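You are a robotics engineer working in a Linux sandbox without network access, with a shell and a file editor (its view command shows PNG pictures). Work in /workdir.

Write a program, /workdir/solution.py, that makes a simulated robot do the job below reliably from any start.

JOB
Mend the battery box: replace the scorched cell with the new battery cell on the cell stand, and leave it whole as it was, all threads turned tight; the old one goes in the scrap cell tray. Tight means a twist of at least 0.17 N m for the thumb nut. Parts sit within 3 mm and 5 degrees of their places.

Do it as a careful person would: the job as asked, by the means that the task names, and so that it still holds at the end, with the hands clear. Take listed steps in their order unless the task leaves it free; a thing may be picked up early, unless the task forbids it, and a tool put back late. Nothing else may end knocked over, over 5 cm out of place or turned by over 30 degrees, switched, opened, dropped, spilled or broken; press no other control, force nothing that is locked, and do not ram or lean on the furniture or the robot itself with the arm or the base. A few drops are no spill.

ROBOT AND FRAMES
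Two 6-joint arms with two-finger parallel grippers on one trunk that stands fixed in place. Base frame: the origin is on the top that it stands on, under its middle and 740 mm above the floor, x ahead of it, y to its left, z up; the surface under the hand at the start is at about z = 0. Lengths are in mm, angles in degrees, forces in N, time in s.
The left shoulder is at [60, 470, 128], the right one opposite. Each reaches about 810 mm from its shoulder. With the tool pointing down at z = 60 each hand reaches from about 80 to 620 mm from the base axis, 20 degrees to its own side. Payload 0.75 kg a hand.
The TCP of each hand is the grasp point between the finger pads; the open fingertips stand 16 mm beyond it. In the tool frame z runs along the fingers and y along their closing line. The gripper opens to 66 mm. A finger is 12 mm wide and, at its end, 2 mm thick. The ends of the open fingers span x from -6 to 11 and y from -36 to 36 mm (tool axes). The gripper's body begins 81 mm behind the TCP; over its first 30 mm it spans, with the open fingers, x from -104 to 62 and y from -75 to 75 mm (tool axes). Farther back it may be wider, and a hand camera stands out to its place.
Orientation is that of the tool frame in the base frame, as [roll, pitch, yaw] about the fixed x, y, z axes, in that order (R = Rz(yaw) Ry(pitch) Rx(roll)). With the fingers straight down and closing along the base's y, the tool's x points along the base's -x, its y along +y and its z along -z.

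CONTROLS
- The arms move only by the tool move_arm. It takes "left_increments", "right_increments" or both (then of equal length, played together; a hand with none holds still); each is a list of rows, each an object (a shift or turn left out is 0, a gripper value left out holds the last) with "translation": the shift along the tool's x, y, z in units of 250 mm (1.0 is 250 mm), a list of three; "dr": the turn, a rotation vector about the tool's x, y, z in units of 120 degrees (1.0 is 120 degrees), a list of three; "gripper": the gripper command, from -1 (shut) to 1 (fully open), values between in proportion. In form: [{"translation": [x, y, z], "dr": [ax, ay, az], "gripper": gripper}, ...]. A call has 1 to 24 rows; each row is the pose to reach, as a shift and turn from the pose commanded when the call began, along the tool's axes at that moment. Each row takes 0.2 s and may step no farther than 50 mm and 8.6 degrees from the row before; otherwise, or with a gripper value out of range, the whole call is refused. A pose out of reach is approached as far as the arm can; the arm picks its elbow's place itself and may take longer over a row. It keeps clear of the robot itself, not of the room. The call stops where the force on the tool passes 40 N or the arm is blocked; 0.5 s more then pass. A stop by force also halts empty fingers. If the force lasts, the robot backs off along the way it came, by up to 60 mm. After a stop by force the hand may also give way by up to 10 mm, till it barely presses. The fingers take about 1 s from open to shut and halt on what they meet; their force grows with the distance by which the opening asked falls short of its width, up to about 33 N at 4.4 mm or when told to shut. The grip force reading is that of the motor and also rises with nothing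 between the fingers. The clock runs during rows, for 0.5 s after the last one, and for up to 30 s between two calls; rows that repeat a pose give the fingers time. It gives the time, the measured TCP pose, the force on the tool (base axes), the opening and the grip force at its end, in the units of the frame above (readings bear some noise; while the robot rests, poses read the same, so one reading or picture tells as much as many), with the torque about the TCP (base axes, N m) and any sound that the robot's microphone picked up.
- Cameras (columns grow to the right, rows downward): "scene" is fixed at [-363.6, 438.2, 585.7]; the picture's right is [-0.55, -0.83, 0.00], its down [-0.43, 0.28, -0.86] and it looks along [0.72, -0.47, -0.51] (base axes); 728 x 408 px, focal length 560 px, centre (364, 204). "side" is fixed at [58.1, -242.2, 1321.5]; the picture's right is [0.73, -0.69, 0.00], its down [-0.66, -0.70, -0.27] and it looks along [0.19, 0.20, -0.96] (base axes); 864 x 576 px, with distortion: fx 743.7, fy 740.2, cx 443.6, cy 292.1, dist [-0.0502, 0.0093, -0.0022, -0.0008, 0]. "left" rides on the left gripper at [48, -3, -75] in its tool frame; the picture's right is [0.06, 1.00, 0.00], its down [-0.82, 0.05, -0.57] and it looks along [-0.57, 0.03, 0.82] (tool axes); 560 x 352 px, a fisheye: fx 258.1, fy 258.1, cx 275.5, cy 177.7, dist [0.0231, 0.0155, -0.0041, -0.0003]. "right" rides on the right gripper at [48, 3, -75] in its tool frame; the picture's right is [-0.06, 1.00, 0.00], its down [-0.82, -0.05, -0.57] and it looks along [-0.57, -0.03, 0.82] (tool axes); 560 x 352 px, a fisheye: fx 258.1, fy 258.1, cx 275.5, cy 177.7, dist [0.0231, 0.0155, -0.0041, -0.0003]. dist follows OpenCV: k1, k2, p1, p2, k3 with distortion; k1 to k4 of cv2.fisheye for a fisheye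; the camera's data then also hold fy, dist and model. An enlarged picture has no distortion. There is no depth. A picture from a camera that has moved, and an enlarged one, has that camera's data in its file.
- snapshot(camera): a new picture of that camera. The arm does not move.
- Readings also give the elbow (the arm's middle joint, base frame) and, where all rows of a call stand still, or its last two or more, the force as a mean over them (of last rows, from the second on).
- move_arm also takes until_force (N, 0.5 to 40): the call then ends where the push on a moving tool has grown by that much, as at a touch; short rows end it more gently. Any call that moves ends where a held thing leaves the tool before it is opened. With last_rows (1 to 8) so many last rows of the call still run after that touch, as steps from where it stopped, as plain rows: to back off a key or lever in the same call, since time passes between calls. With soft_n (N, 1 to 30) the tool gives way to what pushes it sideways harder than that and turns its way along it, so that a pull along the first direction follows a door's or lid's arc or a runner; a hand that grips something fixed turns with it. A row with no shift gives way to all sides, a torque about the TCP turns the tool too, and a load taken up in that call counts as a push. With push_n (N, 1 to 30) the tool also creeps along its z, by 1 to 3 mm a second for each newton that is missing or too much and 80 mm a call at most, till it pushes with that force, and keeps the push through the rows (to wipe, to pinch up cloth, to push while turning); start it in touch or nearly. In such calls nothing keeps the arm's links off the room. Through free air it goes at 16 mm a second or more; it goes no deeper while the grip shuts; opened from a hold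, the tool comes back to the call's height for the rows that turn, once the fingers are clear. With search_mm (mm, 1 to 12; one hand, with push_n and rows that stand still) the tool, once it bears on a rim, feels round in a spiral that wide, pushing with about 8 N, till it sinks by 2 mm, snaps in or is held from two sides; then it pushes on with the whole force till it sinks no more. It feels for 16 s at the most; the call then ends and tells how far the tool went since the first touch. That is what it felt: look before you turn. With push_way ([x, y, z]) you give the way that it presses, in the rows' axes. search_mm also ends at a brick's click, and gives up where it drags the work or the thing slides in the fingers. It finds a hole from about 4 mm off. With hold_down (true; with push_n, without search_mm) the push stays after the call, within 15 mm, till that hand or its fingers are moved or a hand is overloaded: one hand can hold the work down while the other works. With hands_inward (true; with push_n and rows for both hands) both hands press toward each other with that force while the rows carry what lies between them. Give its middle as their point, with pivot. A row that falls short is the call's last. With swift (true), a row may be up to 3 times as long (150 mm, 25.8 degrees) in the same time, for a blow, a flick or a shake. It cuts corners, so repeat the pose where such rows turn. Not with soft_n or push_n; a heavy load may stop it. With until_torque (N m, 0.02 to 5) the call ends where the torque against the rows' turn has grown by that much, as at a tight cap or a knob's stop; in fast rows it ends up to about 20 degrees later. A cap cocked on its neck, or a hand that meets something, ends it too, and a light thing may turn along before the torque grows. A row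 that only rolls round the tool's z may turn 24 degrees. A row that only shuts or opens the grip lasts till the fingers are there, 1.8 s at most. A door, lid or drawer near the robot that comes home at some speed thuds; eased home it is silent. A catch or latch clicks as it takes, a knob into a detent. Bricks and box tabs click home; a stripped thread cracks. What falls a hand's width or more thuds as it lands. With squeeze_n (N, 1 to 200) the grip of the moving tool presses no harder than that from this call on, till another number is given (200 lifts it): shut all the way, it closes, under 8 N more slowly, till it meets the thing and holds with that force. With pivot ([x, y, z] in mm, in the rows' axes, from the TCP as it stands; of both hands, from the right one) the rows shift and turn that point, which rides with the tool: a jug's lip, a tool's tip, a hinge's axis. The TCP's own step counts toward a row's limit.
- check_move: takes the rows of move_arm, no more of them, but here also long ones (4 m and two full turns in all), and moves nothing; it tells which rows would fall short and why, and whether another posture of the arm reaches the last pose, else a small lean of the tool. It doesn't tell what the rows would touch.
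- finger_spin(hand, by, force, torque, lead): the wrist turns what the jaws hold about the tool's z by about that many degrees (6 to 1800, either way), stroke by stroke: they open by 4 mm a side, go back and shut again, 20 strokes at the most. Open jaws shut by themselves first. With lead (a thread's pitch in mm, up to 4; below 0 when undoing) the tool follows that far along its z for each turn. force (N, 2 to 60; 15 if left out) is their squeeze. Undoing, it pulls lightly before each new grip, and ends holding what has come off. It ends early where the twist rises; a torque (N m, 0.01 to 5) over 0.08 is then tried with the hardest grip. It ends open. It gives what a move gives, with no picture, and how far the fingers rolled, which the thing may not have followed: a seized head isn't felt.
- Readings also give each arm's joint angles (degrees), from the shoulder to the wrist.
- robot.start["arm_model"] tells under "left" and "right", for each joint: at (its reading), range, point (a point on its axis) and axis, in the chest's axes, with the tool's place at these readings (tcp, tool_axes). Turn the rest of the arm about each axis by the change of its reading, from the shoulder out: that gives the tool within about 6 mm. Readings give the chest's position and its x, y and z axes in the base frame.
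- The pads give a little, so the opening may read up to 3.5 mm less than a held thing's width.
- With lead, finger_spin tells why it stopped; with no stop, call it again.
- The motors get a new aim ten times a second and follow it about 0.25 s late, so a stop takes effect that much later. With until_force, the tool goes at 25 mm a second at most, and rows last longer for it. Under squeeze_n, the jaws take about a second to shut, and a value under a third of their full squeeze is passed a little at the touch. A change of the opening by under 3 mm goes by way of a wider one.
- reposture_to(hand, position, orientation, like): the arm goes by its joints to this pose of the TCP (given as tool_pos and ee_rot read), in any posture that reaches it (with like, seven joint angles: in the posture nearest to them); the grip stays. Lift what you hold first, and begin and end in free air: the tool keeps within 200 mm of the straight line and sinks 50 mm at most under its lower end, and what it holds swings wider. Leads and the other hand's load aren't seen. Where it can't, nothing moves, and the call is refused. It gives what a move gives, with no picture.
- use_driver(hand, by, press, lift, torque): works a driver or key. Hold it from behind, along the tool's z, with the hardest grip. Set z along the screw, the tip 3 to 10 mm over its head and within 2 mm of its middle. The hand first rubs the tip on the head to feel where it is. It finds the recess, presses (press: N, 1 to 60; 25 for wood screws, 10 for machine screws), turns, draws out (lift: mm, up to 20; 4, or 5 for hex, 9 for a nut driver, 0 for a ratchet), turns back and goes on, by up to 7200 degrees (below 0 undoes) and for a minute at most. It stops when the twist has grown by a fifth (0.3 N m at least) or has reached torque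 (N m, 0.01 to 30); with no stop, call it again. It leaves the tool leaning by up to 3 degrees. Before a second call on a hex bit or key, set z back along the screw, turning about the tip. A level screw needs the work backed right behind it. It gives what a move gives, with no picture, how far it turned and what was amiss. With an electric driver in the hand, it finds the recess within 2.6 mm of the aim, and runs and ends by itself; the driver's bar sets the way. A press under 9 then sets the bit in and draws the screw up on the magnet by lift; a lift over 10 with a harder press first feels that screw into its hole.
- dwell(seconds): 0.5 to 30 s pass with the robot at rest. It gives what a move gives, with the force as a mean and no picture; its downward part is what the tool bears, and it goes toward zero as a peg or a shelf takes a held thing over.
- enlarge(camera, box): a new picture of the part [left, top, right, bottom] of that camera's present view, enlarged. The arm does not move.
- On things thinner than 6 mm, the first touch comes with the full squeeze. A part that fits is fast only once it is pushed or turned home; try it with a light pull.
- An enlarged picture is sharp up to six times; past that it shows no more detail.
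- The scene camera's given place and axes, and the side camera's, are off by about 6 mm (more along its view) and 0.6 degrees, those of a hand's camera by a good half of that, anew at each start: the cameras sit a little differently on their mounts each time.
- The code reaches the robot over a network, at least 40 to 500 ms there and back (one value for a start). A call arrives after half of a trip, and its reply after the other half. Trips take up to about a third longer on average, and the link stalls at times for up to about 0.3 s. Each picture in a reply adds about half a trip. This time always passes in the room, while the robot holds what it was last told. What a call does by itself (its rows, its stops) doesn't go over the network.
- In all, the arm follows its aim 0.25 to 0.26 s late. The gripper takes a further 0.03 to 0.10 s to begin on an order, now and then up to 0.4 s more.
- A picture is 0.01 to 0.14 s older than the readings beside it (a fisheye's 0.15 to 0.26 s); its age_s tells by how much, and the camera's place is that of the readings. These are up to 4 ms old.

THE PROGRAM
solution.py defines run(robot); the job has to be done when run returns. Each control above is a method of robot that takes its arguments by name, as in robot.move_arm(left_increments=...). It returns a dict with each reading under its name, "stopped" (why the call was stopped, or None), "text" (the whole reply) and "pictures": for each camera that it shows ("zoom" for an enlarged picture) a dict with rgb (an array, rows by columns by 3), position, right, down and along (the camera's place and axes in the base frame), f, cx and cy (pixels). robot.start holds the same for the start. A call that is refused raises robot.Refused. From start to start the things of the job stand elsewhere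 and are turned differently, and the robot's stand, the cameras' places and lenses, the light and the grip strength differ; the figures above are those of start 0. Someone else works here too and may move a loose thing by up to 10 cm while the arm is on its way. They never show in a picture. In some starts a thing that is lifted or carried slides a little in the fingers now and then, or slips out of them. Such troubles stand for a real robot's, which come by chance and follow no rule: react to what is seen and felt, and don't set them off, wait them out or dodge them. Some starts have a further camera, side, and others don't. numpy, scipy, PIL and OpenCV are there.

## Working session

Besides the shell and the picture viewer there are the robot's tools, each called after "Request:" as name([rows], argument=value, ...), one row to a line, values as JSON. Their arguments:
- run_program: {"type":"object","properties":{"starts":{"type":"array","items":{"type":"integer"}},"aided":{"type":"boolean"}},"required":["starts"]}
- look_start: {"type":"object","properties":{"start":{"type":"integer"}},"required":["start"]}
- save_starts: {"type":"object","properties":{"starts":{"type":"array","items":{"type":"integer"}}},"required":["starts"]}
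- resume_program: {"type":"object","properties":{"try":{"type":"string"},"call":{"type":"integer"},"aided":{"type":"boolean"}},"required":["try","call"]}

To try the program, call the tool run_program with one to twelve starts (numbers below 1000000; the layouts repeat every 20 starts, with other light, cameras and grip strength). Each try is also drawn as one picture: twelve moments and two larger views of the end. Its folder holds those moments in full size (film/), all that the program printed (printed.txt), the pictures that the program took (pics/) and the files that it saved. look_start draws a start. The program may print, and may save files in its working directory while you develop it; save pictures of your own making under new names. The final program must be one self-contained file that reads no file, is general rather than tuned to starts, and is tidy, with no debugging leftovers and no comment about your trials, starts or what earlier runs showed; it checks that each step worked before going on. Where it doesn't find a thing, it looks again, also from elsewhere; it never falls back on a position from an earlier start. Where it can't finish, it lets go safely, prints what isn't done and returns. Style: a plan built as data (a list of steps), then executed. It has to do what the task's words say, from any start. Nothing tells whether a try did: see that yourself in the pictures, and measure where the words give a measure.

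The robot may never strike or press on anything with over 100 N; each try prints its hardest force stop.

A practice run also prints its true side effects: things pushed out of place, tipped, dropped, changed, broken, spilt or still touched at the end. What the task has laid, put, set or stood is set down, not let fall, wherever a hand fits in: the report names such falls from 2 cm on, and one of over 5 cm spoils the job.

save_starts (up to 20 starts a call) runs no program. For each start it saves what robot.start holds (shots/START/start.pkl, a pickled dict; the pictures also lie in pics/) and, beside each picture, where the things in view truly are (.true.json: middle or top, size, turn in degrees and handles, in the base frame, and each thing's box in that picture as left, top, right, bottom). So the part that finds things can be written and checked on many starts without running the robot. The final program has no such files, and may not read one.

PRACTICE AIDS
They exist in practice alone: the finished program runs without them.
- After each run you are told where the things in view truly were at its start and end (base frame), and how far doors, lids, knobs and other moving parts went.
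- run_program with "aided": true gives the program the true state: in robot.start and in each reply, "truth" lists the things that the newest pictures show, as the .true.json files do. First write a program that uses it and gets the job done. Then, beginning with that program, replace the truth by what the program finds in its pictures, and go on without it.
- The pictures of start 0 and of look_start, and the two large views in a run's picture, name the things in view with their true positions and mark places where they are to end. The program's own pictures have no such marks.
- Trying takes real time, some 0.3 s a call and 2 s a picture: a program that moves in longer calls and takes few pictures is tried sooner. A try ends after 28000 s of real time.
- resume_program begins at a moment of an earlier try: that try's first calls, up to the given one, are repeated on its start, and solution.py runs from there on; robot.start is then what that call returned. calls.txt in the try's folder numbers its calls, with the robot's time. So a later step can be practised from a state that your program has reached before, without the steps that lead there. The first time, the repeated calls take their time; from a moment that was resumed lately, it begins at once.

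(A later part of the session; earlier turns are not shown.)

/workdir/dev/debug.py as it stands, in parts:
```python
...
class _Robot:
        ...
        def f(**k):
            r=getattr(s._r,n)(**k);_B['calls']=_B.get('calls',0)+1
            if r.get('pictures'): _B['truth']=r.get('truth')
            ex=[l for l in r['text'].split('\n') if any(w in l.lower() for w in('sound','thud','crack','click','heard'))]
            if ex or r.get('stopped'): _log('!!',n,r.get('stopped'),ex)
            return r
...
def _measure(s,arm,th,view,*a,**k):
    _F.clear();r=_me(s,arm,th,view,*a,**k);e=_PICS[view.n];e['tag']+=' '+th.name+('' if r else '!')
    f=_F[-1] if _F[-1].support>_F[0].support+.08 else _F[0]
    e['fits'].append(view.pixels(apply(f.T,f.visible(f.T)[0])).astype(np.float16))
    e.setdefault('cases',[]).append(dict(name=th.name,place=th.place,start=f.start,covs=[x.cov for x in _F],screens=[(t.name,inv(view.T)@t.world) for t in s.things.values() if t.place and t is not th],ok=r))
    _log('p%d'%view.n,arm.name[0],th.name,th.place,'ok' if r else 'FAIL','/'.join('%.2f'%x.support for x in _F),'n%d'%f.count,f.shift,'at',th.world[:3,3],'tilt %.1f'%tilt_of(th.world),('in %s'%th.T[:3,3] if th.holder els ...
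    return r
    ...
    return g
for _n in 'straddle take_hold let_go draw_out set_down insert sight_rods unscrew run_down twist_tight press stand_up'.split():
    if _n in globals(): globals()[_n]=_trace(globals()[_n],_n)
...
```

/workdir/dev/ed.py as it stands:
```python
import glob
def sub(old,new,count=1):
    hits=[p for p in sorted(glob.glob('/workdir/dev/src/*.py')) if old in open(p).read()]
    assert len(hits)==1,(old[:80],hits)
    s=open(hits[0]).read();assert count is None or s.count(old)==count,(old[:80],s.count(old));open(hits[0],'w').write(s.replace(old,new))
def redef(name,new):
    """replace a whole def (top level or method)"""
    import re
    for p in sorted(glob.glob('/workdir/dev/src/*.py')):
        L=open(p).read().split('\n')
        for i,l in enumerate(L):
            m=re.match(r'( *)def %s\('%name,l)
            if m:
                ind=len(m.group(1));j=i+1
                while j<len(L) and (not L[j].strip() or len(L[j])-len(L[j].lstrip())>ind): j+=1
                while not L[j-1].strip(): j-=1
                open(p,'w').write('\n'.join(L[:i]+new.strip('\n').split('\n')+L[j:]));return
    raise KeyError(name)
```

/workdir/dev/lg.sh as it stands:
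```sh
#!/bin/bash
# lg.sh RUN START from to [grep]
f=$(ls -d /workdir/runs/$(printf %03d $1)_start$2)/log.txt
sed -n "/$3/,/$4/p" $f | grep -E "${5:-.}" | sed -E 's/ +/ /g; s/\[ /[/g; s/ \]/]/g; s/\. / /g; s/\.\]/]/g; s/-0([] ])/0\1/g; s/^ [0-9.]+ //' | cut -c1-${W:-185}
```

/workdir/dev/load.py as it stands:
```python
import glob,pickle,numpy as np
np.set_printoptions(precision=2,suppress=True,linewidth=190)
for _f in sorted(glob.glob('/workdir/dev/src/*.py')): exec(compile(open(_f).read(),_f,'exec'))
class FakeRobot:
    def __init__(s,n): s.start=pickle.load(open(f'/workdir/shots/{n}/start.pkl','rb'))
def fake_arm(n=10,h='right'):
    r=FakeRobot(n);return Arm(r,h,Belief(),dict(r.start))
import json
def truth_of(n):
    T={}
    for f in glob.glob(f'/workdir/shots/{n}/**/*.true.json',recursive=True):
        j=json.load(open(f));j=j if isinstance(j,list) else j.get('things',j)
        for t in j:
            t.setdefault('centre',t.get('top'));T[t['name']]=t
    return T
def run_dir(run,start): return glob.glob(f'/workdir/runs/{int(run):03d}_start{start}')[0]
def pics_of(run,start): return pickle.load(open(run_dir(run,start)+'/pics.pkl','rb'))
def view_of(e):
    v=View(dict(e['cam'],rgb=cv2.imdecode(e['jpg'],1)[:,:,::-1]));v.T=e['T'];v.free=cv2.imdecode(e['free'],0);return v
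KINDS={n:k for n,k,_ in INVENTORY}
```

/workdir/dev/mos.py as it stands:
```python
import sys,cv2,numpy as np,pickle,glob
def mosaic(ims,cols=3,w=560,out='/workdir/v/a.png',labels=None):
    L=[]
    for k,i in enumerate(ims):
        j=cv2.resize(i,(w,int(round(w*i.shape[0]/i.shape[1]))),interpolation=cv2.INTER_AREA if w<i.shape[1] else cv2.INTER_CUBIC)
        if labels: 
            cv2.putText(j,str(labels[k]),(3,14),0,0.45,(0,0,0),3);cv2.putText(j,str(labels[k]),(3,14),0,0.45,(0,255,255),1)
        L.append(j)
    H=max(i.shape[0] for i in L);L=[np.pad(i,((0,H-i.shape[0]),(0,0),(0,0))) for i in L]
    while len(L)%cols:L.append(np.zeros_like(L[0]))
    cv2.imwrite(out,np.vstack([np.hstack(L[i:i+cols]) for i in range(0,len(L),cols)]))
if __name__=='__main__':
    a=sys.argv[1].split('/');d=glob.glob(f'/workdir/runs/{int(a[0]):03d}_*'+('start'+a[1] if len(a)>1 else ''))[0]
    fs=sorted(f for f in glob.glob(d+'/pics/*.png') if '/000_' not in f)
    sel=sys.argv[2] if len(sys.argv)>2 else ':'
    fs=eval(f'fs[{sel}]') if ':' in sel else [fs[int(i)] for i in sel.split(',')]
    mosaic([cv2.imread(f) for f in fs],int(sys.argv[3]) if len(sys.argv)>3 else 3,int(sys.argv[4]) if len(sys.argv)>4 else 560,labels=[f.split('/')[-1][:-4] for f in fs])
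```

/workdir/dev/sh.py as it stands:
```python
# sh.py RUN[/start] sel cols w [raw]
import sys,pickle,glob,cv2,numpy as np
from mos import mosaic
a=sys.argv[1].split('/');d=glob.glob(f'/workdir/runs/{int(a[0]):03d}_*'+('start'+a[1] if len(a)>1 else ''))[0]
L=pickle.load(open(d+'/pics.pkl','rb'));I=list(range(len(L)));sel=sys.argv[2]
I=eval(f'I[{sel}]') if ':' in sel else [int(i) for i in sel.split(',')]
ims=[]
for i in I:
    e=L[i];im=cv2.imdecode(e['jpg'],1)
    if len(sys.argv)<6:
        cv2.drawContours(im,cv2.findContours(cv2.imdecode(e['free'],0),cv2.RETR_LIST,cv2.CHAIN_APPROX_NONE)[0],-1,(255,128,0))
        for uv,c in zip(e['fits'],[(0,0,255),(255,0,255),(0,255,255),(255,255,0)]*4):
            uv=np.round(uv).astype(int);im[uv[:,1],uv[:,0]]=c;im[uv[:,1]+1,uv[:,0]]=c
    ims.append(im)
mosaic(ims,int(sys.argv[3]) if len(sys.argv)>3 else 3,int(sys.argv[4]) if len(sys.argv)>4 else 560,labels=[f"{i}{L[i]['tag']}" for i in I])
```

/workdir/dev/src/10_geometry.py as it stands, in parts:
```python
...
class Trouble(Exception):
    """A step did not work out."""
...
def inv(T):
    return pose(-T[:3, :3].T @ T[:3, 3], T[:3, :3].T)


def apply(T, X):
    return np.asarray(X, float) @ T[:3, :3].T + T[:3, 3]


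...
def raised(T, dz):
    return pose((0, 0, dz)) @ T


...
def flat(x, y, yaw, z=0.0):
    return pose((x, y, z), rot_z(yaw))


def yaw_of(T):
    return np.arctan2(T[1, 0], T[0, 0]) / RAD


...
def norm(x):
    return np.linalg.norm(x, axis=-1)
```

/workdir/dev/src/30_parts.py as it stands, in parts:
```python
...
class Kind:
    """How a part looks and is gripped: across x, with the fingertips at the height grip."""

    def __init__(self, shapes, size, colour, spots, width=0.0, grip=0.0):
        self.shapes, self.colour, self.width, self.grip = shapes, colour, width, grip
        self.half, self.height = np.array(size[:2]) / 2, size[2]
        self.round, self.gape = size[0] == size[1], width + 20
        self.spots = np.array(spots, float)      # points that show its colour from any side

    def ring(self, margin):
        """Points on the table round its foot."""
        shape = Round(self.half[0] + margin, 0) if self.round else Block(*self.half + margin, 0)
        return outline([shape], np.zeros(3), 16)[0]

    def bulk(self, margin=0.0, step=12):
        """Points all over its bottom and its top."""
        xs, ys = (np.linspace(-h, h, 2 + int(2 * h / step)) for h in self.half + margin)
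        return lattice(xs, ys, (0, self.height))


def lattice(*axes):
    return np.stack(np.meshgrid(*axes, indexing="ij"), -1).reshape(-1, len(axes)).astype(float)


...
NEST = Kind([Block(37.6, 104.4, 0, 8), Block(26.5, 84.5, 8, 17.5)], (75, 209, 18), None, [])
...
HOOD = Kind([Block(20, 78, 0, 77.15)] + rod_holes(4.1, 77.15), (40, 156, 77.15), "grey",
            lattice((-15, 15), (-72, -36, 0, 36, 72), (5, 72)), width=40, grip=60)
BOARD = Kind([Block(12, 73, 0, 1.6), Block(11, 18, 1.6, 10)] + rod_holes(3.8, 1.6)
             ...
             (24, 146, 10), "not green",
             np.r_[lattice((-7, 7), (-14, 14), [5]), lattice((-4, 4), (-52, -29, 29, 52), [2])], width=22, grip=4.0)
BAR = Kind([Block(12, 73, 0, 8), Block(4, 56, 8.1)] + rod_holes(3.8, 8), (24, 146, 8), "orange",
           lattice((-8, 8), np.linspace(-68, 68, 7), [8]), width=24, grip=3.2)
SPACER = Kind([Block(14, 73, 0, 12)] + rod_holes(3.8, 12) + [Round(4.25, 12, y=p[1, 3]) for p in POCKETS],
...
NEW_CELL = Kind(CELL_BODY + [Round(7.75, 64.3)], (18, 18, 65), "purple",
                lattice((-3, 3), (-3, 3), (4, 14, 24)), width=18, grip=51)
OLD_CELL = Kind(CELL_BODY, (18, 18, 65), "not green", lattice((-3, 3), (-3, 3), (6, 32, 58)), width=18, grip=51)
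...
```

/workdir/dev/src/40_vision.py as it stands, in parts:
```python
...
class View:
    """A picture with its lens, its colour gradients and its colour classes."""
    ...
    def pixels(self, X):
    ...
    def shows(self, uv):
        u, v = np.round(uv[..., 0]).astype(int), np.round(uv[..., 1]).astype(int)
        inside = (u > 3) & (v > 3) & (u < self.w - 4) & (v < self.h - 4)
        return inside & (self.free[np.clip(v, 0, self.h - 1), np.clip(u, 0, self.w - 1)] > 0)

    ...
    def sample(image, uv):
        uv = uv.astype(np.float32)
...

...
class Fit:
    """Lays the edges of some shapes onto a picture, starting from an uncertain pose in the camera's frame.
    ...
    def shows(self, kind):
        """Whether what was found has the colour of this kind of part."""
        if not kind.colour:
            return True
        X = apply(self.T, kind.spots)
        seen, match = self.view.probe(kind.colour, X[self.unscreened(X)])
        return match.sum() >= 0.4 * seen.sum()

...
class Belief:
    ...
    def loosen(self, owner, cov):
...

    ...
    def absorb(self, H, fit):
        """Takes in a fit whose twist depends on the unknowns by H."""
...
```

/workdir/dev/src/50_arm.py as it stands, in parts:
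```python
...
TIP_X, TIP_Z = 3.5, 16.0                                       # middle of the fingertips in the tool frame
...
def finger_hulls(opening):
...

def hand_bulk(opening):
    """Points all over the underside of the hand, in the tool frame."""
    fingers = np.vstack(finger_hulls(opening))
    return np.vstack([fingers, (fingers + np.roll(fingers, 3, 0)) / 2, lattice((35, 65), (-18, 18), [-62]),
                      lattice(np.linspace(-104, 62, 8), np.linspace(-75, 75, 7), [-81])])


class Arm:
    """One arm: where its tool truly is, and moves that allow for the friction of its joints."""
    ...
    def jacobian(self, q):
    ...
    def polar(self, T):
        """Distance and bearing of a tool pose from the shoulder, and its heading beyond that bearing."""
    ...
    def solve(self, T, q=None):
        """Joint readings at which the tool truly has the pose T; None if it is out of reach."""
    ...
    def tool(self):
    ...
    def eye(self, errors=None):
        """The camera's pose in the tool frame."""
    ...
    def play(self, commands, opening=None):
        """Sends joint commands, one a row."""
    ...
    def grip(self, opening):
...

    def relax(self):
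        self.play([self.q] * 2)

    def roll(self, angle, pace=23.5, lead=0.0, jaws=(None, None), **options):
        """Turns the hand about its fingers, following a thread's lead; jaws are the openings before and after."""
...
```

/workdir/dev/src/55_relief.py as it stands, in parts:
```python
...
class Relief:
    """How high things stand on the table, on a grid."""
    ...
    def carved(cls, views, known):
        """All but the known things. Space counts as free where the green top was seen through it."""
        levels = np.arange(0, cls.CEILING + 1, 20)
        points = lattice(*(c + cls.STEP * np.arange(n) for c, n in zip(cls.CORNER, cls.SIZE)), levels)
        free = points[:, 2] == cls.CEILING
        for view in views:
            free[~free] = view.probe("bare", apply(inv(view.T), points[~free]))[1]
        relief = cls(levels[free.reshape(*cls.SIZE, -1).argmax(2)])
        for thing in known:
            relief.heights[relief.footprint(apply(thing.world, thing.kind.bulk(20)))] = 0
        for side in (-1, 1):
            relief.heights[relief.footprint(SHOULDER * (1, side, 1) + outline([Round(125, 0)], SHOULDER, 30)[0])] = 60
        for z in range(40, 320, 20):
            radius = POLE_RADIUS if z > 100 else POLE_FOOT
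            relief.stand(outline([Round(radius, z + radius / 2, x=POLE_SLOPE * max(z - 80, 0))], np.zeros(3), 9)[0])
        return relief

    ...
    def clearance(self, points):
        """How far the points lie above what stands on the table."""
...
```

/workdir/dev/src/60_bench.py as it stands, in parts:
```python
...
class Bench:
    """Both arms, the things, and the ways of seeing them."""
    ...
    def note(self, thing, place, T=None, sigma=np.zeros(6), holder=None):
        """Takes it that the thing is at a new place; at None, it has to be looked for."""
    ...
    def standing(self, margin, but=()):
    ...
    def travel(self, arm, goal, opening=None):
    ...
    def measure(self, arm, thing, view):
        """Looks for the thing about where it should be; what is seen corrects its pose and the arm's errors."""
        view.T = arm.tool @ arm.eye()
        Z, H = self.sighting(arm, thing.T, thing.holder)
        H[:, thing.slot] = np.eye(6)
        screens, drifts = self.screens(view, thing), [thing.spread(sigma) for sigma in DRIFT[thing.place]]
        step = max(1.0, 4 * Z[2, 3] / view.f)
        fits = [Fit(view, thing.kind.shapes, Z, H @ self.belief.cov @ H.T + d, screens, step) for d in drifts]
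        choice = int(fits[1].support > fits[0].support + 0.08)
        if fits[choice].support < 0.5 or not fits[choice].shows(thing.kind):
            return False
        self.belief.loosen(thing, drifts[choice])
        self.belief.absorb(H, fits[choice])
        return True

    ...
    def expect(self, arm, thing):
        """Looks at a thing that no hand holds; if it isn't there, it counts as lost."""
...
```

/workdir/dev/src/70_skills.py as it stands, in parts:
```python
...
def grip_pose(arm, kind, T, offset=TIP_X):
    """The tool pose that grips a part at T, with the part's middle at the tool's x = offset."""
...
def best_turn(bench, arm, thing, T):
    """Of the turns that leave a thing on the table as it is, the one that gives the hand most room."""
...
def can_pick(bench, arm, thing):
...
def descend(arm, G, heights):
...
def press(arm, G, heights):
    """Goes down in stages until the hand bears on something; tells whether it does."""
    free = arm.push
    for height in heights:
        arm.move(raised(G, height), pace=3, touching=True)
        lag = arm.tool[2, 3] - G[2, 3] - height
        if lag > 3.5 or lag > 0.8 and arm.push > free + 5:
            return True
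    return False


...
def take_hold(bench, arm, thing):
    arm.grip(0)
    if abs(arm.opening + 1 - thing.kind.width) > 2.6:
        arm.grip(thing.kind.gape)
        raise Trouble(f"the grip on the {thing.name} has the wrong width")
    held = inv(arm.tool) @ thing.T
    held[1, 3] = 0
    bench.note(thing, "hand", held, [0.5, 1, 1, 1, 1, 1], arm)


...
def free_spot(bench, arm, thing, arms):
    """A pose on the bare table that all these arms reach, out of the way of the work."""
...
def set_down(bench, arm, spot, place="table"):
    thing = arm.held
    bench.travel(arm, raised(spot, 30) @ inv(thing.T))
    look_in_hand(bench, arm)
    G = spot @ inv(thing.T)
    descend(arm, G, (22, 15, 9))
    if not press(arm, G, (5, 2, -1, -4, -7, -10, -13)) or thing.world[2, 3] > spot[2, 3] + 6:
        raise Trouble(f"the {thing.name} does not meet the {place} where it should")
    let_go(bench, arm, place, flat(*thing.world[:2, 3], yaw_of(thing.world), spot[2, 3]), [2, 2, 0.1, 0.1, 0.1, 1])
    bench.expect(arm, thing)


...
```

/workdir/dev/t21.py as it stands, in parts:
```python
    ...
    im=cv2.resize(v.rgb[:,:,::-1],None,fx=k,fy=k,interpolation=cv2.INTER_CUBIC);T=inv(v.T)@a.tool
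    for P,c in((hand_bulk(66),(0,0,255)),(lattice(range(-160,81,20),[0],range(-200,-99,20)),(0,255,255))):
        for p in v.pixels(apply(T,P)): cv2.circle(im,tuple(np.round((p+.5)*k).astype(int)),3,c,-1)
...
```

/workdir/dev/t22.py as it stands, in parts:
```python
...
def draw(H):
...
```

View /workdir/v/a.png

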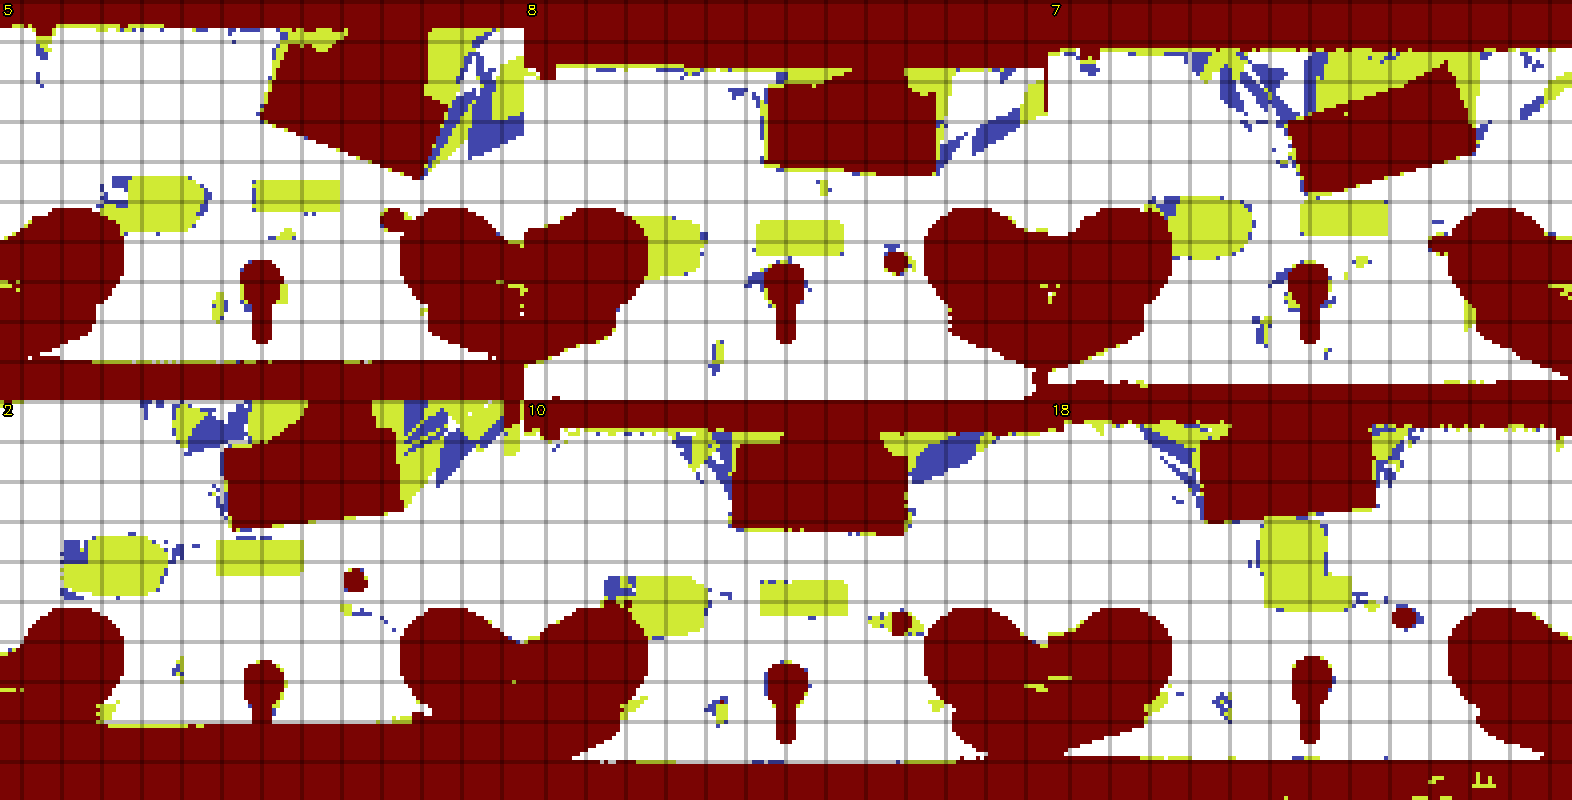

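```bash
cd /workdir/dev && cat > /tmp/e.py <<'EOF'
from ed import *
sub('''        for view in views:
            free[~free] = view.probe("bare", apply(inv(view.T), points[~free]))[1]
        relief = cls(levels[free.reshape(*cls.SIZE, -1).argmax(2)])
''','''        for view in views:
            free[~free] = view.probe("bare", apply(inv(view.T), points[~free]))[1]
        seen, bare = sum(np.int32(view.probe("bare", apply(inv(view.T), points[::len(levels)]))) for view in views)
        free[::len(levels)] &= bare > 0.45 * seen        # shiny things mirror the top in some views
        relief = cls(levels[free.reshape(*cls.SIZE, -1).argmax(2)])
''')
redef('hand_bulk','''
def hand_bulk(opening):
    """Points all over the underside of the hand, in the tool frame: fingers, camera, rail and bracket."""
    fingers = np.vstack(finger_hulls(opening))
    return np.vstack([fingers, (fingers + np.roll(fingers, 3, 0)) / 2, lattice((35, 65), (-20, 20), [-62]),
                      lattice(np.linspace(-38, 38, 4), np.linspace(-75, 75, 7), [-81]),
                      lattice(np.linspace(-118, -58, 4), (-25, 0, 25), [-81])])
''')
EOF
PYTHONPATH=. python3 /tmp/e.py; cat > t24.py <<'EOF'
from load import *
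from mos import mosaic
from t22 import draw
import time
def fake_bench(n):
    b=Bench(FakeRobot(n));T=truth_of(n);bx=T['battery hood']['centre'];box=flat(bx[0],bx[1],0)
    class V:
        T=np.eye(4)
        def probe(s,c,X): return np.ones(len(X),bool),np.ones(len(X),bool)
    r=Relief.carved([V()],[]);P=lattice(*(c+10*np.arange(k) for c,k in zip(Relief.CORNER,Relief.SIZE)),[0])
    l=T['battery box leaflet'];L=apply(inv(flat(*l['centre'][:2],l['yaw']+90)),P)
    H=np.where((abs(L[:,0])<100)&(abs(L[:,1])<213),np.minimum(280,60+(L[:,0]+100)*7),0)
    H[(P[:,0]<bx[0]-410)|(P[:,0]>bx[0]+430)]=280
    H[norm(P[:,:2]-(bx[0]-60,bx[1]-240))<32]=40;H[(abs(P[:,0]-bx[0]+275)<35)&(abs(P[:,1]-bx[1]-200)<15)]=20
    H[(P[:,0]<-50)&(P[:,0]>-130)&(abs(P[:,1])>410)]=280
    r.heights=np.maximum(r.heights,H.reshape(Relief.SIZE));b.relief=r
    b.things['box'].T=box;b.note(b.nest,'fixed',box)
    for t in b.things.values():
        if t.seat is not None: b.note(t,'box',box@t.seat)
    b.note(b.things['tray'],'table',flat(*T['scrap cell tray']['centre'][:2],T['scrap cell tray']['yaw']+90));b.note(b.things['new cell'],'table',flat(*T['battery cell']['centre'][:2],0))
    for a in b.arms: a.q=a.solve(a.home)
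    return b
if __name__=='__main__':
  ims=[]
  for n in range(20):
    b=fake_bench(n);out=[];t0=time.time()
    for nm in('left nut','right nut','hood','board','bar','spacer'):
        t=b.things[nm];a=min([a for a in b.arms if can_pick(b,a,t)],key=lambda a:a.polar(t.T)[0])
        try: S=free_spot(b,a,t,[a]);b.note(t,'table',S);out.append('%s(%d,%d,%d)'%(a.name[0],*S[:2,3],yaw_of(S)))
        except Trouble: out.append('NONE')
    try: out.append(free_spot(b,b.arms[0],b.things['scorched cell'],b.arms)[:2,3])
    except Trouble: out.append('NONE')
    c=b.things['new cell'];out.append([None if (T:=best_turn(b,a,c,c.T)) is None else round(b.standing(10,[c]).clearance(apply(grip_pose(a,c.kind,T),hand_bulk(38)))) for a in b.arms])
    print(n,*out);ims.append(draw(b.standing(0).heights)[60:,100:])
  mosaic(ims,5,330,labels=list(range(20)))
EOF
python3 t24.py
```

```text
0 l(150,280,20) r(150,-280,-19) r(60,-230,0) r(250,-370,59) r(340,-250,180) r(270,-500,29) [220. -20.] [1000, 1000]
1 l(120,260,20) r(110,-260,-40) r(30,-230,0) r(280,-290,0) r(340,-230,0) r(270,-450,29) [170. -30.] [37, None]
2 l(150,280,20) r(200,-310,-40) l(190,200,90) l(400,190,180) l(270,530,0) l(420,370,0) [220.  10.] [52, None]
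3 l(70,260,0) r(70,-260,40) r(240,-340,0) r(100,-190,90) r(-20,-250,0) r(-90,-310,0) [120. -70.] [18, None]
4 r(80,-250,0) r(20,-260,0) r(-50,-250,0) r(270,-480,29) r(-140,-150,180) r(360,-490,-150) [ 70. -80.] [-64, None]
5 r(140,-250,0) r(80,-260,0) r(10,-230,0) r(-100,-310,0) r(270,-530,180) r(340,-540,180) [130.  40.] [18, 18]
6 r(100,-260,0) r(110,-190,80) r(30,-230,0) r(270,-390,0) r(-90,-310,0) r(340,-350,0) [120. -90.] [37, None]
7 r(80,-250,0) r(170,-290,80) r(-40,-280,-29) r(270,-480,29) r(-100,-190,-59) r(370,-510,180) [120.  60.] [26, None]
8 l(-40,280,-19) r(130,-270,-40) r(-20,-230,-29) r(-120,-170,0) r(270,-480,29) r(360,-490,-150) [200.  80.] [-132, None]
9 r(140,-250,0) r(80,-260,0) r(240,-310,0) r(20,-240,0) r(-40,-260,0) r(280,-450,-29) [120. -90.] [29, None]
10 l(70,260,0) r(50,-260,20) r(250,-370,0) r(-20,-250,0) r(-80,-290,0) r(350,-400,150) [120. -70.] [37, None]
11 r(140,-250,0) r(80,-260,0) r(-30,-270,-29) r(270,-460,150) r(-90,-180,-59) r(340,-470,150) [100. -10.] [46, None]
12 r(170,-290,-59) r(220,-240,0) r(120,-230,-29) r(280,-430,-29) r(-10,-230,0) r(350,-440,-29) [220. -70.] [130, None]
13 r(140,-250,0) r(50,-260,0) r(240,-310,0) r(-30,-280,-29) r(270,-460,-29) r(-70,-210,-29) [120. -70.] [130, None]
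14 l(20,240,0) r(80,-200,0) r(190,-260,0) r(20,-240,0) r(-40,-260,0) r(260,-380,0) [ 70. -80.] [-8, -8]
15 l(150,280,20) r(150,-280,-19) r(70,-230,0) r(200,-200,90) r(250,-370,59) r(340,-250,180) [220.  10.] [1000, 1000]
16 r(140,-250,0) r(80,-260,0) r(-60,-290,-29) r(270,-440,29) r(270,-570,29) r(370,-470,180) [120. -80.] [46, None]
17 r(140,-250,0) r(80,-260,0) r(-30,-270,-29) r(270,-460,29) r(-110,-180,0) r(260,-580,29) [100. -10.] [26, None]
18 l(130,270,20) r(70,-260,-19) l(50,230,0) l(200,280,0) l(260,240,0) l(270,400,29) [100.  10.] [37, None]
19 r(190,-220,-19) r(120,-240,-19) r(40,-230,0) r(340,-300,180) r(280,-470,0) r(410,-240,0) [220. -70.] [47, None]
```

View /workdir/v/a.png

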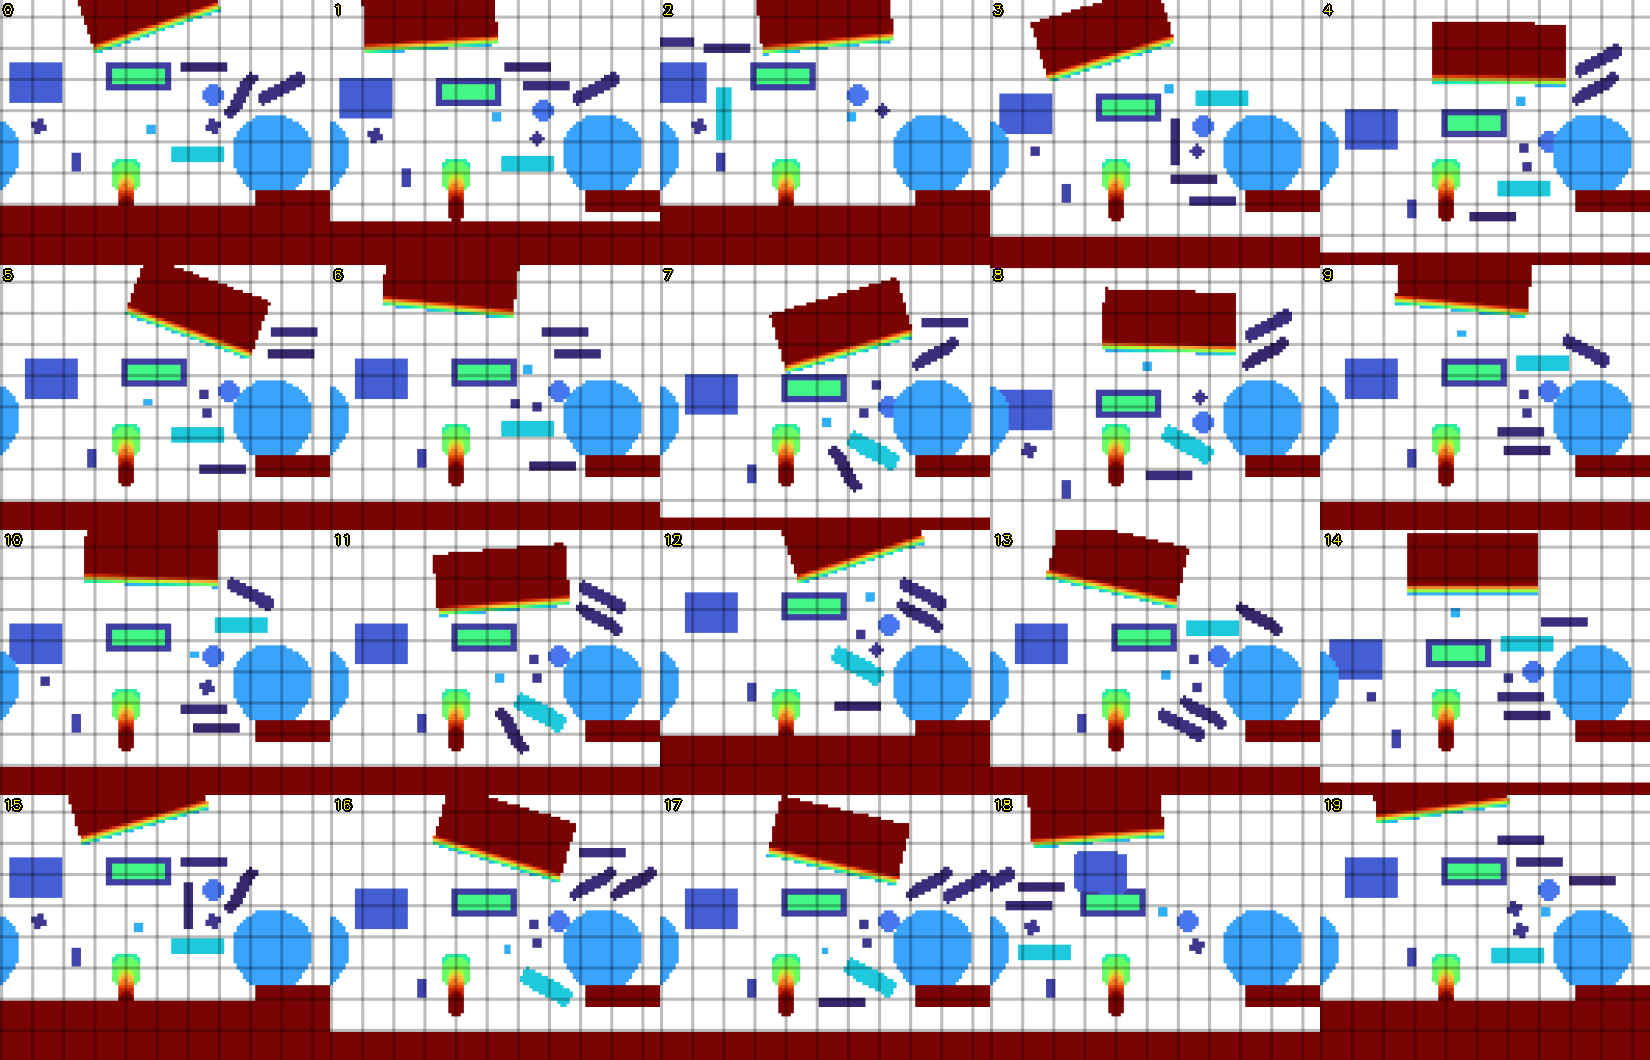

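```bash
cd /workdir/dev && cat > /tmp/e.py <<'EOF'
from ed import *
sub('''    """How a part looks and is gripped: across x, with the fingertips at the height grip."""

    def __init__(self, shapes, size, colour, spots, width=0.0, grip=0.0):
        self.shapes, self.colour, self.width, self.grip = shapes, colour, width, grip
''','''    """How a part looks and is gripped: across x, with the fingertips within slack of the height grip."""

    def __init__(self, shapes, size, colour, spots, width=0.0, grip=0.0, slack=2.2):
        self.shapes, self.colour, self.width, self.grip, self.slack = shapes, colour, width, grip, slack
''')
sub('width=40, grip=60)','width=40, grip=60, slack=4)')
sub('width=22, grip=4.0)','width=22, grip=4.3, slack=1.8)')
sub('width=24, grip=3.2)','width=24, grip=3.4, slack=1.3)')
sub('width=18, grip=51)','width=18, grip=51, slack=3)',2)
sub('''        choice = int(fits[1].support > fits[0].support + 0.08)
        if fits[choice].support < 0.5 or not fits[choice].shows(thing.kind):
            return False
        self.belief.loosen(thing, drifts[choice])
        self.belief.absorb(H, fits[choice])
''','''        choice = int(fits[1].support * min(fits[1].count / (fits[0].count + 1), 1) > fits[0].support + 0.07)
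        fit = fits[choice]
        if fit.support < 0.5 or fit.support < 0.75 and thing.place == "table" and not fit.shows(thing.kind):
            return False
        self.belief.loosen(thing, drifts[choice])
        self.belief.absorb(H, fit)
''')
sub('''        if not kind.colour:
            return True
''','')
sub('''    def relax(self):
''','''    def sink(self, depth):
        self.play([self.command + np.linalg.solve(self.jacobian(self.q), (0, 0, -depth, 0, 0, 0))])

    def relax(self):
''')
sub('lag > 0.8 and arm.push > free + 5','lag > 0.6 and arm.push > free + 4')
redef('straddle','''
def settle(arm, G):
    """Goes down the last millimetres in small steps, as the joints stick and slip, and stays there."""
    for _ in range(10):
        gap = arm.tool[2, 3] - G[2, 3]
        if gap < 0.7:
            break
        arm.sink(max(0.6, gap / 3))
    arm.relax()


def straddle(bench, arm, thing, offset=TIP_X):
    """Brings the open fingers round the thing."""
    kind = thing.kind
    above, slack = kind.height - kind.grip + 20, np.array([1.5 if kind.round else 3, 1.5, kind.slack])
    bench.travel(arm, raised(grip_pose(arm, kind, thing.T, -20), above + 10), kind.gape)
    bench.expect(arm, thing)
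    for extra in (0, 0.2, 0.4, 0.8):
        G = grip_pose(arm, kind, thing.T, offset)
        descend(arm, G, (above, 14, 8, 3.5))
        settle(arm, G)
        bench.expect(arm, thing)
        if (abs(inv(grip_pose(arm, kind, thing.T, offset)) @ arm.tool)[:3, 3] < slack + extra).all():
            return
        above = 20
    raise Trouble(f"the hand does not come to rest at the {thing.name}")
''')
sub('abs(arm.opening + 1 - thing.kind.width) > 2.6','abs(arm.opening + 1.3 - thing.kind.width) > 1.5')
sub('press(arm, G, (5, 2, -1, -4, -7, -10, -13))','press(arm, G, np.arange(4.5, -14, -2.5))')
EOF
PYTHONPATH=. python3 /tmp/e.py; sed -i 's/f=_F\[-1\] if _F\[-1\].support>_F\[0\].support+.08 else _F\[0\]/f=_F[-1] if _F[-1].support*min(_F[-1].count\/(_F[0].count+1),1)>_F[0].support+.07 else _F[0]/' debug.py
cat > replay.py <<'EOF'
# replay.py RUN starts [name]: refit logged cases; prints those where wide differs or support is low
from load import *
import sys
for st in sys.argv[2].split(','):
    P=pics_of(sys.argv[1],st)
    for i,e in enumerate(P):
        for c in e.get('cases',[]):
            if c['name'] in('nest','box') or (len(sys.argv)>3 and sys.argv[3] not in c['name']): continue
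            v=view_of(e);K=KINDS[c['name']];sc=[(KINDS[n].shapes,S) for n,S in c['screens']]
            F=[Fit(v,K.shapes,c['start'],cov,sc,max(1,4*c['start'][2,3]/v.f)) for cov in c['covs']]
            ch=int(F[1].support*min(F[1].count/(F[0].count+1),1)>F[0].support+.07)
            if ch or F[ch].support<.6: print(st,i,c['name'],c['place'],ch,[(round(f.support,2),f.count,f.shift.round(1)) for f in F])
EOF
python3 replay.py 18 2,10 | sed 's/np.float64//g; s/array//g'
```

```text
2 39 tray table 1 [((0.63), 758, ([ 7. , 13.9,  0.4,  0.1, -0.2,  0.8])), ((1.0), 757, ([ 7. , 27.8,  0.1,  0.1, -0.4,  0.8]))]
2 55 hood box 1 [((0.79), 236, ([-0.2,  0.5,  0. ,  0.2, -0.1, -0.1])), ((0.92), 236, ([-0.5,  2. ,  1.6,  1.5, -0. ,  0.1]))]
2 56 hood box 1 [((0.8), 169, ([-0.2, -2. , -1.4, -0.5,  0. ,  0.2])), ((0.99), 165, ([-1. , -1.7, -1.8, -1.6,  0.8, -0.1]))]
2 63 board box 1 [((0.77), 241, ([0.1, 0.2, 0.3, 0.3, 0.1, 0. ])), ((0.85), 244, ([-2.1, -1.3, -2.2, -2. , -1.8, -0.3]))]
10 97 carrier box 1 [((0.67), 300, ([-0. , -0.5, -0. ,  0. ,  0. , -0.1])), ((0.83), 300, ([-0. , -4. , -0.3,  0.1,  0. , -0.1]))]
10 98 new cell hand 1 [((0.59), 208, ([-0.1, -0.4,  0.3, -0.2,  0.1, -0. ])), ((0.67), 208, ([-1.2,  3.9, -0.9,  2.9,  1.1, -0. ]))]
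10 99 new cell hand 1 [((0.51), 201, ([-0.2, -0.4,  0.8, -0.6,  0.2, -0. ])), ((0.67), 203, ([-0.3, -5.2,  0.8, -4.8,  0.3, -0. ]))]
10 100 new cell hand 1 [((0.56), 147, ([ 0.1, -0.1,  0.7, -0.4,  0. , -0. ])), ((0.7), 150, ([-0.4, -5.6,  0.8, -5.2,  0.4, -0. ]))]
```

```bash
cd /workdir/dev && W=220 ./lg.sh 18 2 'take off the hood' 'zzz' ' p(5[5-7]|6[1-4]) '; W=220 ./lg.sh 18 10 'put in the new' 'zzz' ' p(9[2-9]|100) '; python3 sh.py 18/10 95,96,97,98,99,100 3 560
```

```text
c239 p55 l nest fixed ok 0.98/0.98 n95 [-0.2 -0.1 0.4 0 0 0] at [310.2 6.6 0] tilt 0.0 
c239 p55 l hood box ok 0.80/0.93 n230 [-0.5 2 1.7 1.5 -0.1 0.2] at [309 8 25.8] tilt 1.6 TRUE [309 10 63] tilt 0 yaw -90.0 d [-0.2 0.3 1.3]
c245 p56 l nest fixed FAIL 0.00/0.00 n0 [0 0 0 0 0 0] at [310.2 6.6 0] tilt 0.0 
c245 p56 l hood box ok 0.81/0.99 n167 [-0.8 -1.7 -1.8 -1.7 0.6 -0.1] at [308.3 6.4 23.9] tilt 0.7 TRUE [309 10 63] tilt 0 yaw -90.0 d [-0.5 -0.1 -0.5]
c251 p57 l nest fixed FAIL 0.00/0.00 n0 [0 0 0 0 0 0] at [310.2 6.6 0] tilt 0.0 
c251 p57 l hood box ok 0.98/0.98 n171 [-0.2 -0.2 0.3 0 0.2 0.1] at [308.1 6.3 24.1] tilt 0.9 TRUE [309 10 63] tilt 0 yaw -90.0 d [-0.6 -0.2 -0.4]
c276 p61 l nest fixed ok 0.61/0.61 n400 [0.4 0.4 0.4 0 -0.1 0] at [310.2 6.6 0] tilt 0.0 
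c276 p61 l board box ok 0.76/0.75 n563 [-0.3 -0.5 0 0.1 -0.2 0.4] at [309.9 6.1 88] tilt 0.2 TRUE [309 10 93] tilt 0 yaw -90.0 d [0.7 -0.5 0]
c282 p62 l nest fixed ok 0.78/0.78 n267 [-0.2 0 0.2 0 0 0] at [310.2 6.6 0] tilt 0.0 
c282 p62 l board box ok 0.73/0.86 n243 [-0.4 0.8 -5.7 0.6 -1.1 0] at [309.6 6.9 82.3] tilt 1.4 TRUE [309 10 93] tilt 0 yaw -90.0 d [0.2 0.3 -5.7]
c288 p63 l nest fixed ok 0.72/0.72 n273 [0.1 0.1 0 0 0 0] at [310.2 6.6 0] tilt 0.0 
c288 p63 l board box ok 0.76/0.94 n364 [-0.3 0.4 0.7 0.7 2.7 -0.5] at [309.3 7.4 83.1] tilt 1.9 TRUE [309 10 93] tilt 0 yaw -90.0 d [0.2 0.7 -4.9]
c294 p64 l nest fixed ok 0.58/0.58 n354 [0.1 0 0 0 0 0] at [310.2 6.6 0] tilt 0.0 
c294 p64 l board box ok 0.87/0.88 n244 [-0.1 -0.2 -0.3 -0.1 -0.5 0] at [309.2 7.3 82.8] tilt 1.5 TRUE [309 10 93] tilt 0 yaw -90.0 d [0 0.6 -5.2]
c475 p92 r nest fixed ok 0.60/0.60 n305 [-0.1 0.2 0.2 0 0 0] at [207 -43 0] tilt 0.0 
c475 p92 r carrier box ok 0.92/0.92 n298 [-0.2 0.1 -0.1 0.1 0 0] at [206.9 -43.5 0] tilt 0.1 TRUE [210 -41 60] tilt 0 yaw -90.0 d [-0.1 0.5 -4.5]
c480 p93 r nest fixed ok 0.55/0.55 n291 [0.3 -0.1 -0.3 0 0 0] at [207 -43 0] tilt 0.0 
c480 p93 r new cell hand ok 0.75/0.76 n214 [0 -0.4 -0.8 -0.7 0.1 0] at [209.3 -67.6 38.8] tilt 0.7 in [4.1 0.1 66.8] TRUE [212 -64 70] tilt 1 yaw 50.0 d [0.3 -0.3 1.3]
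c489 p94 r nest fixed ok 0.58/0.58 n240 [0.1 0 0 0 0 0] at [207 -43 0] tilt 0.0 
c489 p94 r new cell hand FAIL 0.77/0.75 n144 [-0.1 0.1 1.3 0.5 0 0] at [206.6 -66.1 12.9] tilt 0.2 in [4.1 0.1 66.8] TRUE [210 -63 44] tilt 0 yaw 50.0 d [-0.3 -0.3 1.4]
c491 p95 r nest fixed ok 0.52/0.52 n210 [0.1 0.1 0 0 0 0] at [207 -43 0] tilt 0.0 
c491 p95 r new cell hand FAIL 0.71/0.72 n109 [0 -0.2 -0.4 -0.5 0 0] at [206.8 -66.1 12.9] tilt 0.2 in [4.1 0.1 66.8] TRUE [210 -63 44] tilt 0 yaw 50.0 d [-0.2 -0.2 1.4]
c495 p96 r new cell hand ok 0.71/0.72 n279 [0.3 0.6 -0.9 0 -0.3 0] at [207.4 -64.9 128.3] tilt 0.1 in [3.6 -0.2 67.6] TRUE [210 -62 161] tilt 0 yaw 50.0 d [0.3 0 -0.2]
c497 p97 r nest fixed ok 0.61/0.61 n313 [0.2 4.5 0.8 0.6 -0.1 0] at [207 -43 0] tilt 0.0 
c497 p97 r carrier box ok 0.68/0.80 n300 [0 -3.9 -0.2 0.3 0 0] at [206.9 -47.3 -0.2] tilt 0.3 TRUE [210 -41 60] tilt 0 yaw -90.0 d [-0.1 -3.7 -4.7]
c502 p98 r nest fixed ok 0.54/0.54 n296 [-0.1 -1.1 -0.4 -0.2 0 -0.1] at [207 -43 0] tilt 0.0 
c502 p98 r new cell hand ok 0.60/0.65 n208 [-0.1 -0.6 0.4 -0.3 0.1 0] at [206.1 -70 38.6] tilt 0.4 in [4.2 -0.1 67.2] TRUE [209 -67 71] tilt 0 yaw 50.0 d [0.4 -0.1 0.1]
c509 p99 r nest fixed ok 0.57/0.57 n269 [0.3 -0.2 0 0 0 0] at [207 -43 0] tilt 0.0 
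c509 p99 r new cell hand FAIL 0.49/0.67 n203 [-0.4 -5.3 0.8 -4.9 0.3 0] at [207.5 -66.6 23.9] tilt 1.2 in [4.2 -0.1 67.2] TRUE [210 -65 56] tilt 3 yaw 50.0 d [0.3 0.7 0.4]
c511 p100 r nest fixed ok 0.52/0.52 n238 [0 -0.1 0.1 0 0 0] at [207 -43 0] tilt 0.0 
c511 p100 r new cell hand FAIL 0.52/0.68 n159 [-0.5 -5.7 0.8 -5.2 0.4 0] at [207.6 -66.2 23.7] tilt 1.3 in [4.2 -0.1 67.2] TRUE [210 -65 56] tilt 3 yaw 50.0 d [0.3 1 0.2]
```

View /workdir/v/a.png

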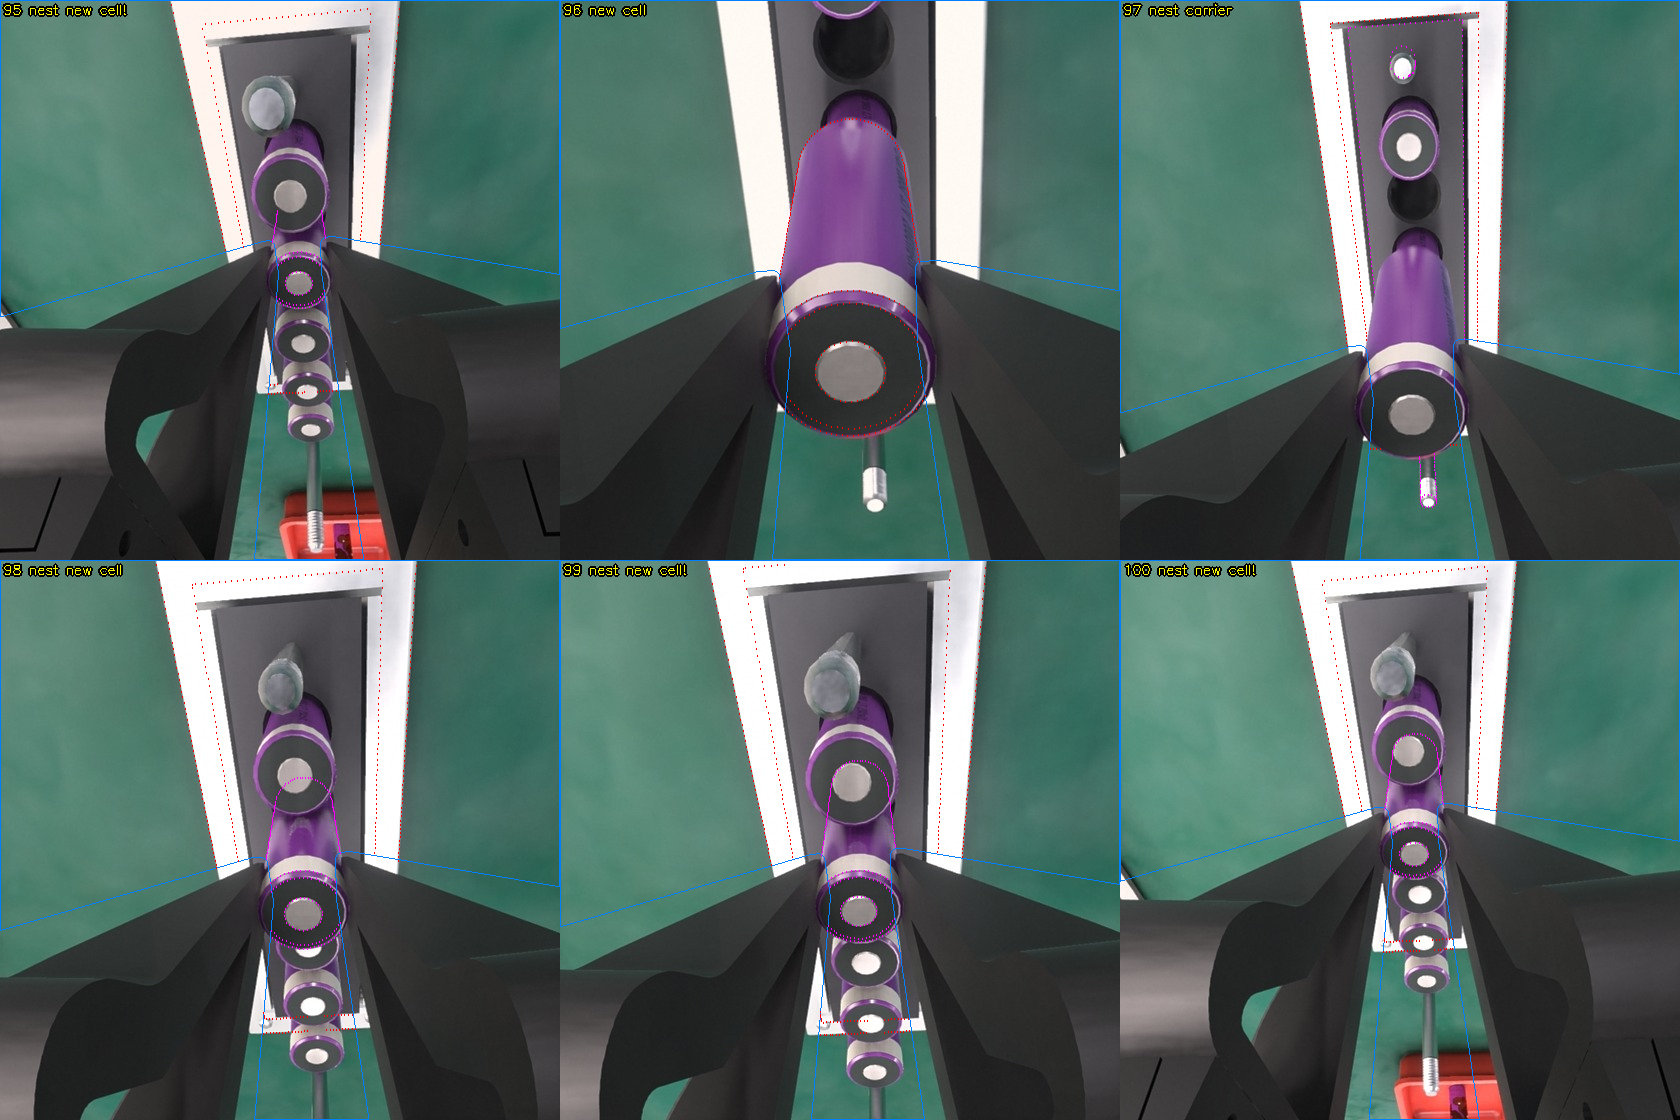

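```bash
cd /workdir/dev && grep -hE 'carrier box' ../runs/018_start{10,5}/log.txt | awk '{print $3,$4,$8}' | tr '\n' ';'; cat > t25.py <<'EOF'
from load import *
from mos import mosaic
ims=[]
for st in (10,5):
  P=pics_of(18,st);I=[i for i,e in enumerate(P) if 'carrier' in e['tag']][:2]
  for i in I:
    e=P[i];v=view_of(e);c=e['cases'][0];f=Fit(v,NEST.shapes,c['start'],c['covs'][0],[(KINDS[n].shapes,S) for n,S in c['screens']])
    g=lattice(np.arange(-110,110,.2),np.arange(-42,42,.2),[17.5])[:,[1,0,2]]
    im=View.sample(v.rgb,v.pixels(apply(f.T,g)).reshape(1100,420,2))[:,:,::-1].copy()
    im=np.uint8(255*(im/255.)**2)
    for y in (78,80.5,84.5,104.4):
        for s in(-1,1): im[int(550+5*s*y),::6]=(0,0,255)
    for x in (20,22.5,26.5):
        for s in(-1,1): im[::6,int(210+5*s*x)]=(0,0,255)
    ims.append(im)
mosaic(ims,4,420)
EOF
python3 t25.py
```

```text
p71 r 0.72/0.76;p92 r 0.92/0.92;p97 r 0.68/0.80;p102 r 0.83/0.85;p107 r 0.90/0.92;p112 r 0.91/0.90;p74 r 0.72/0.74;p92 r 0.71/0.86;p97 r 0.83/0.85;p102 r 0.85/0.84;p107 r 0.82/0.84;p112 r 0.87/0.88;
```

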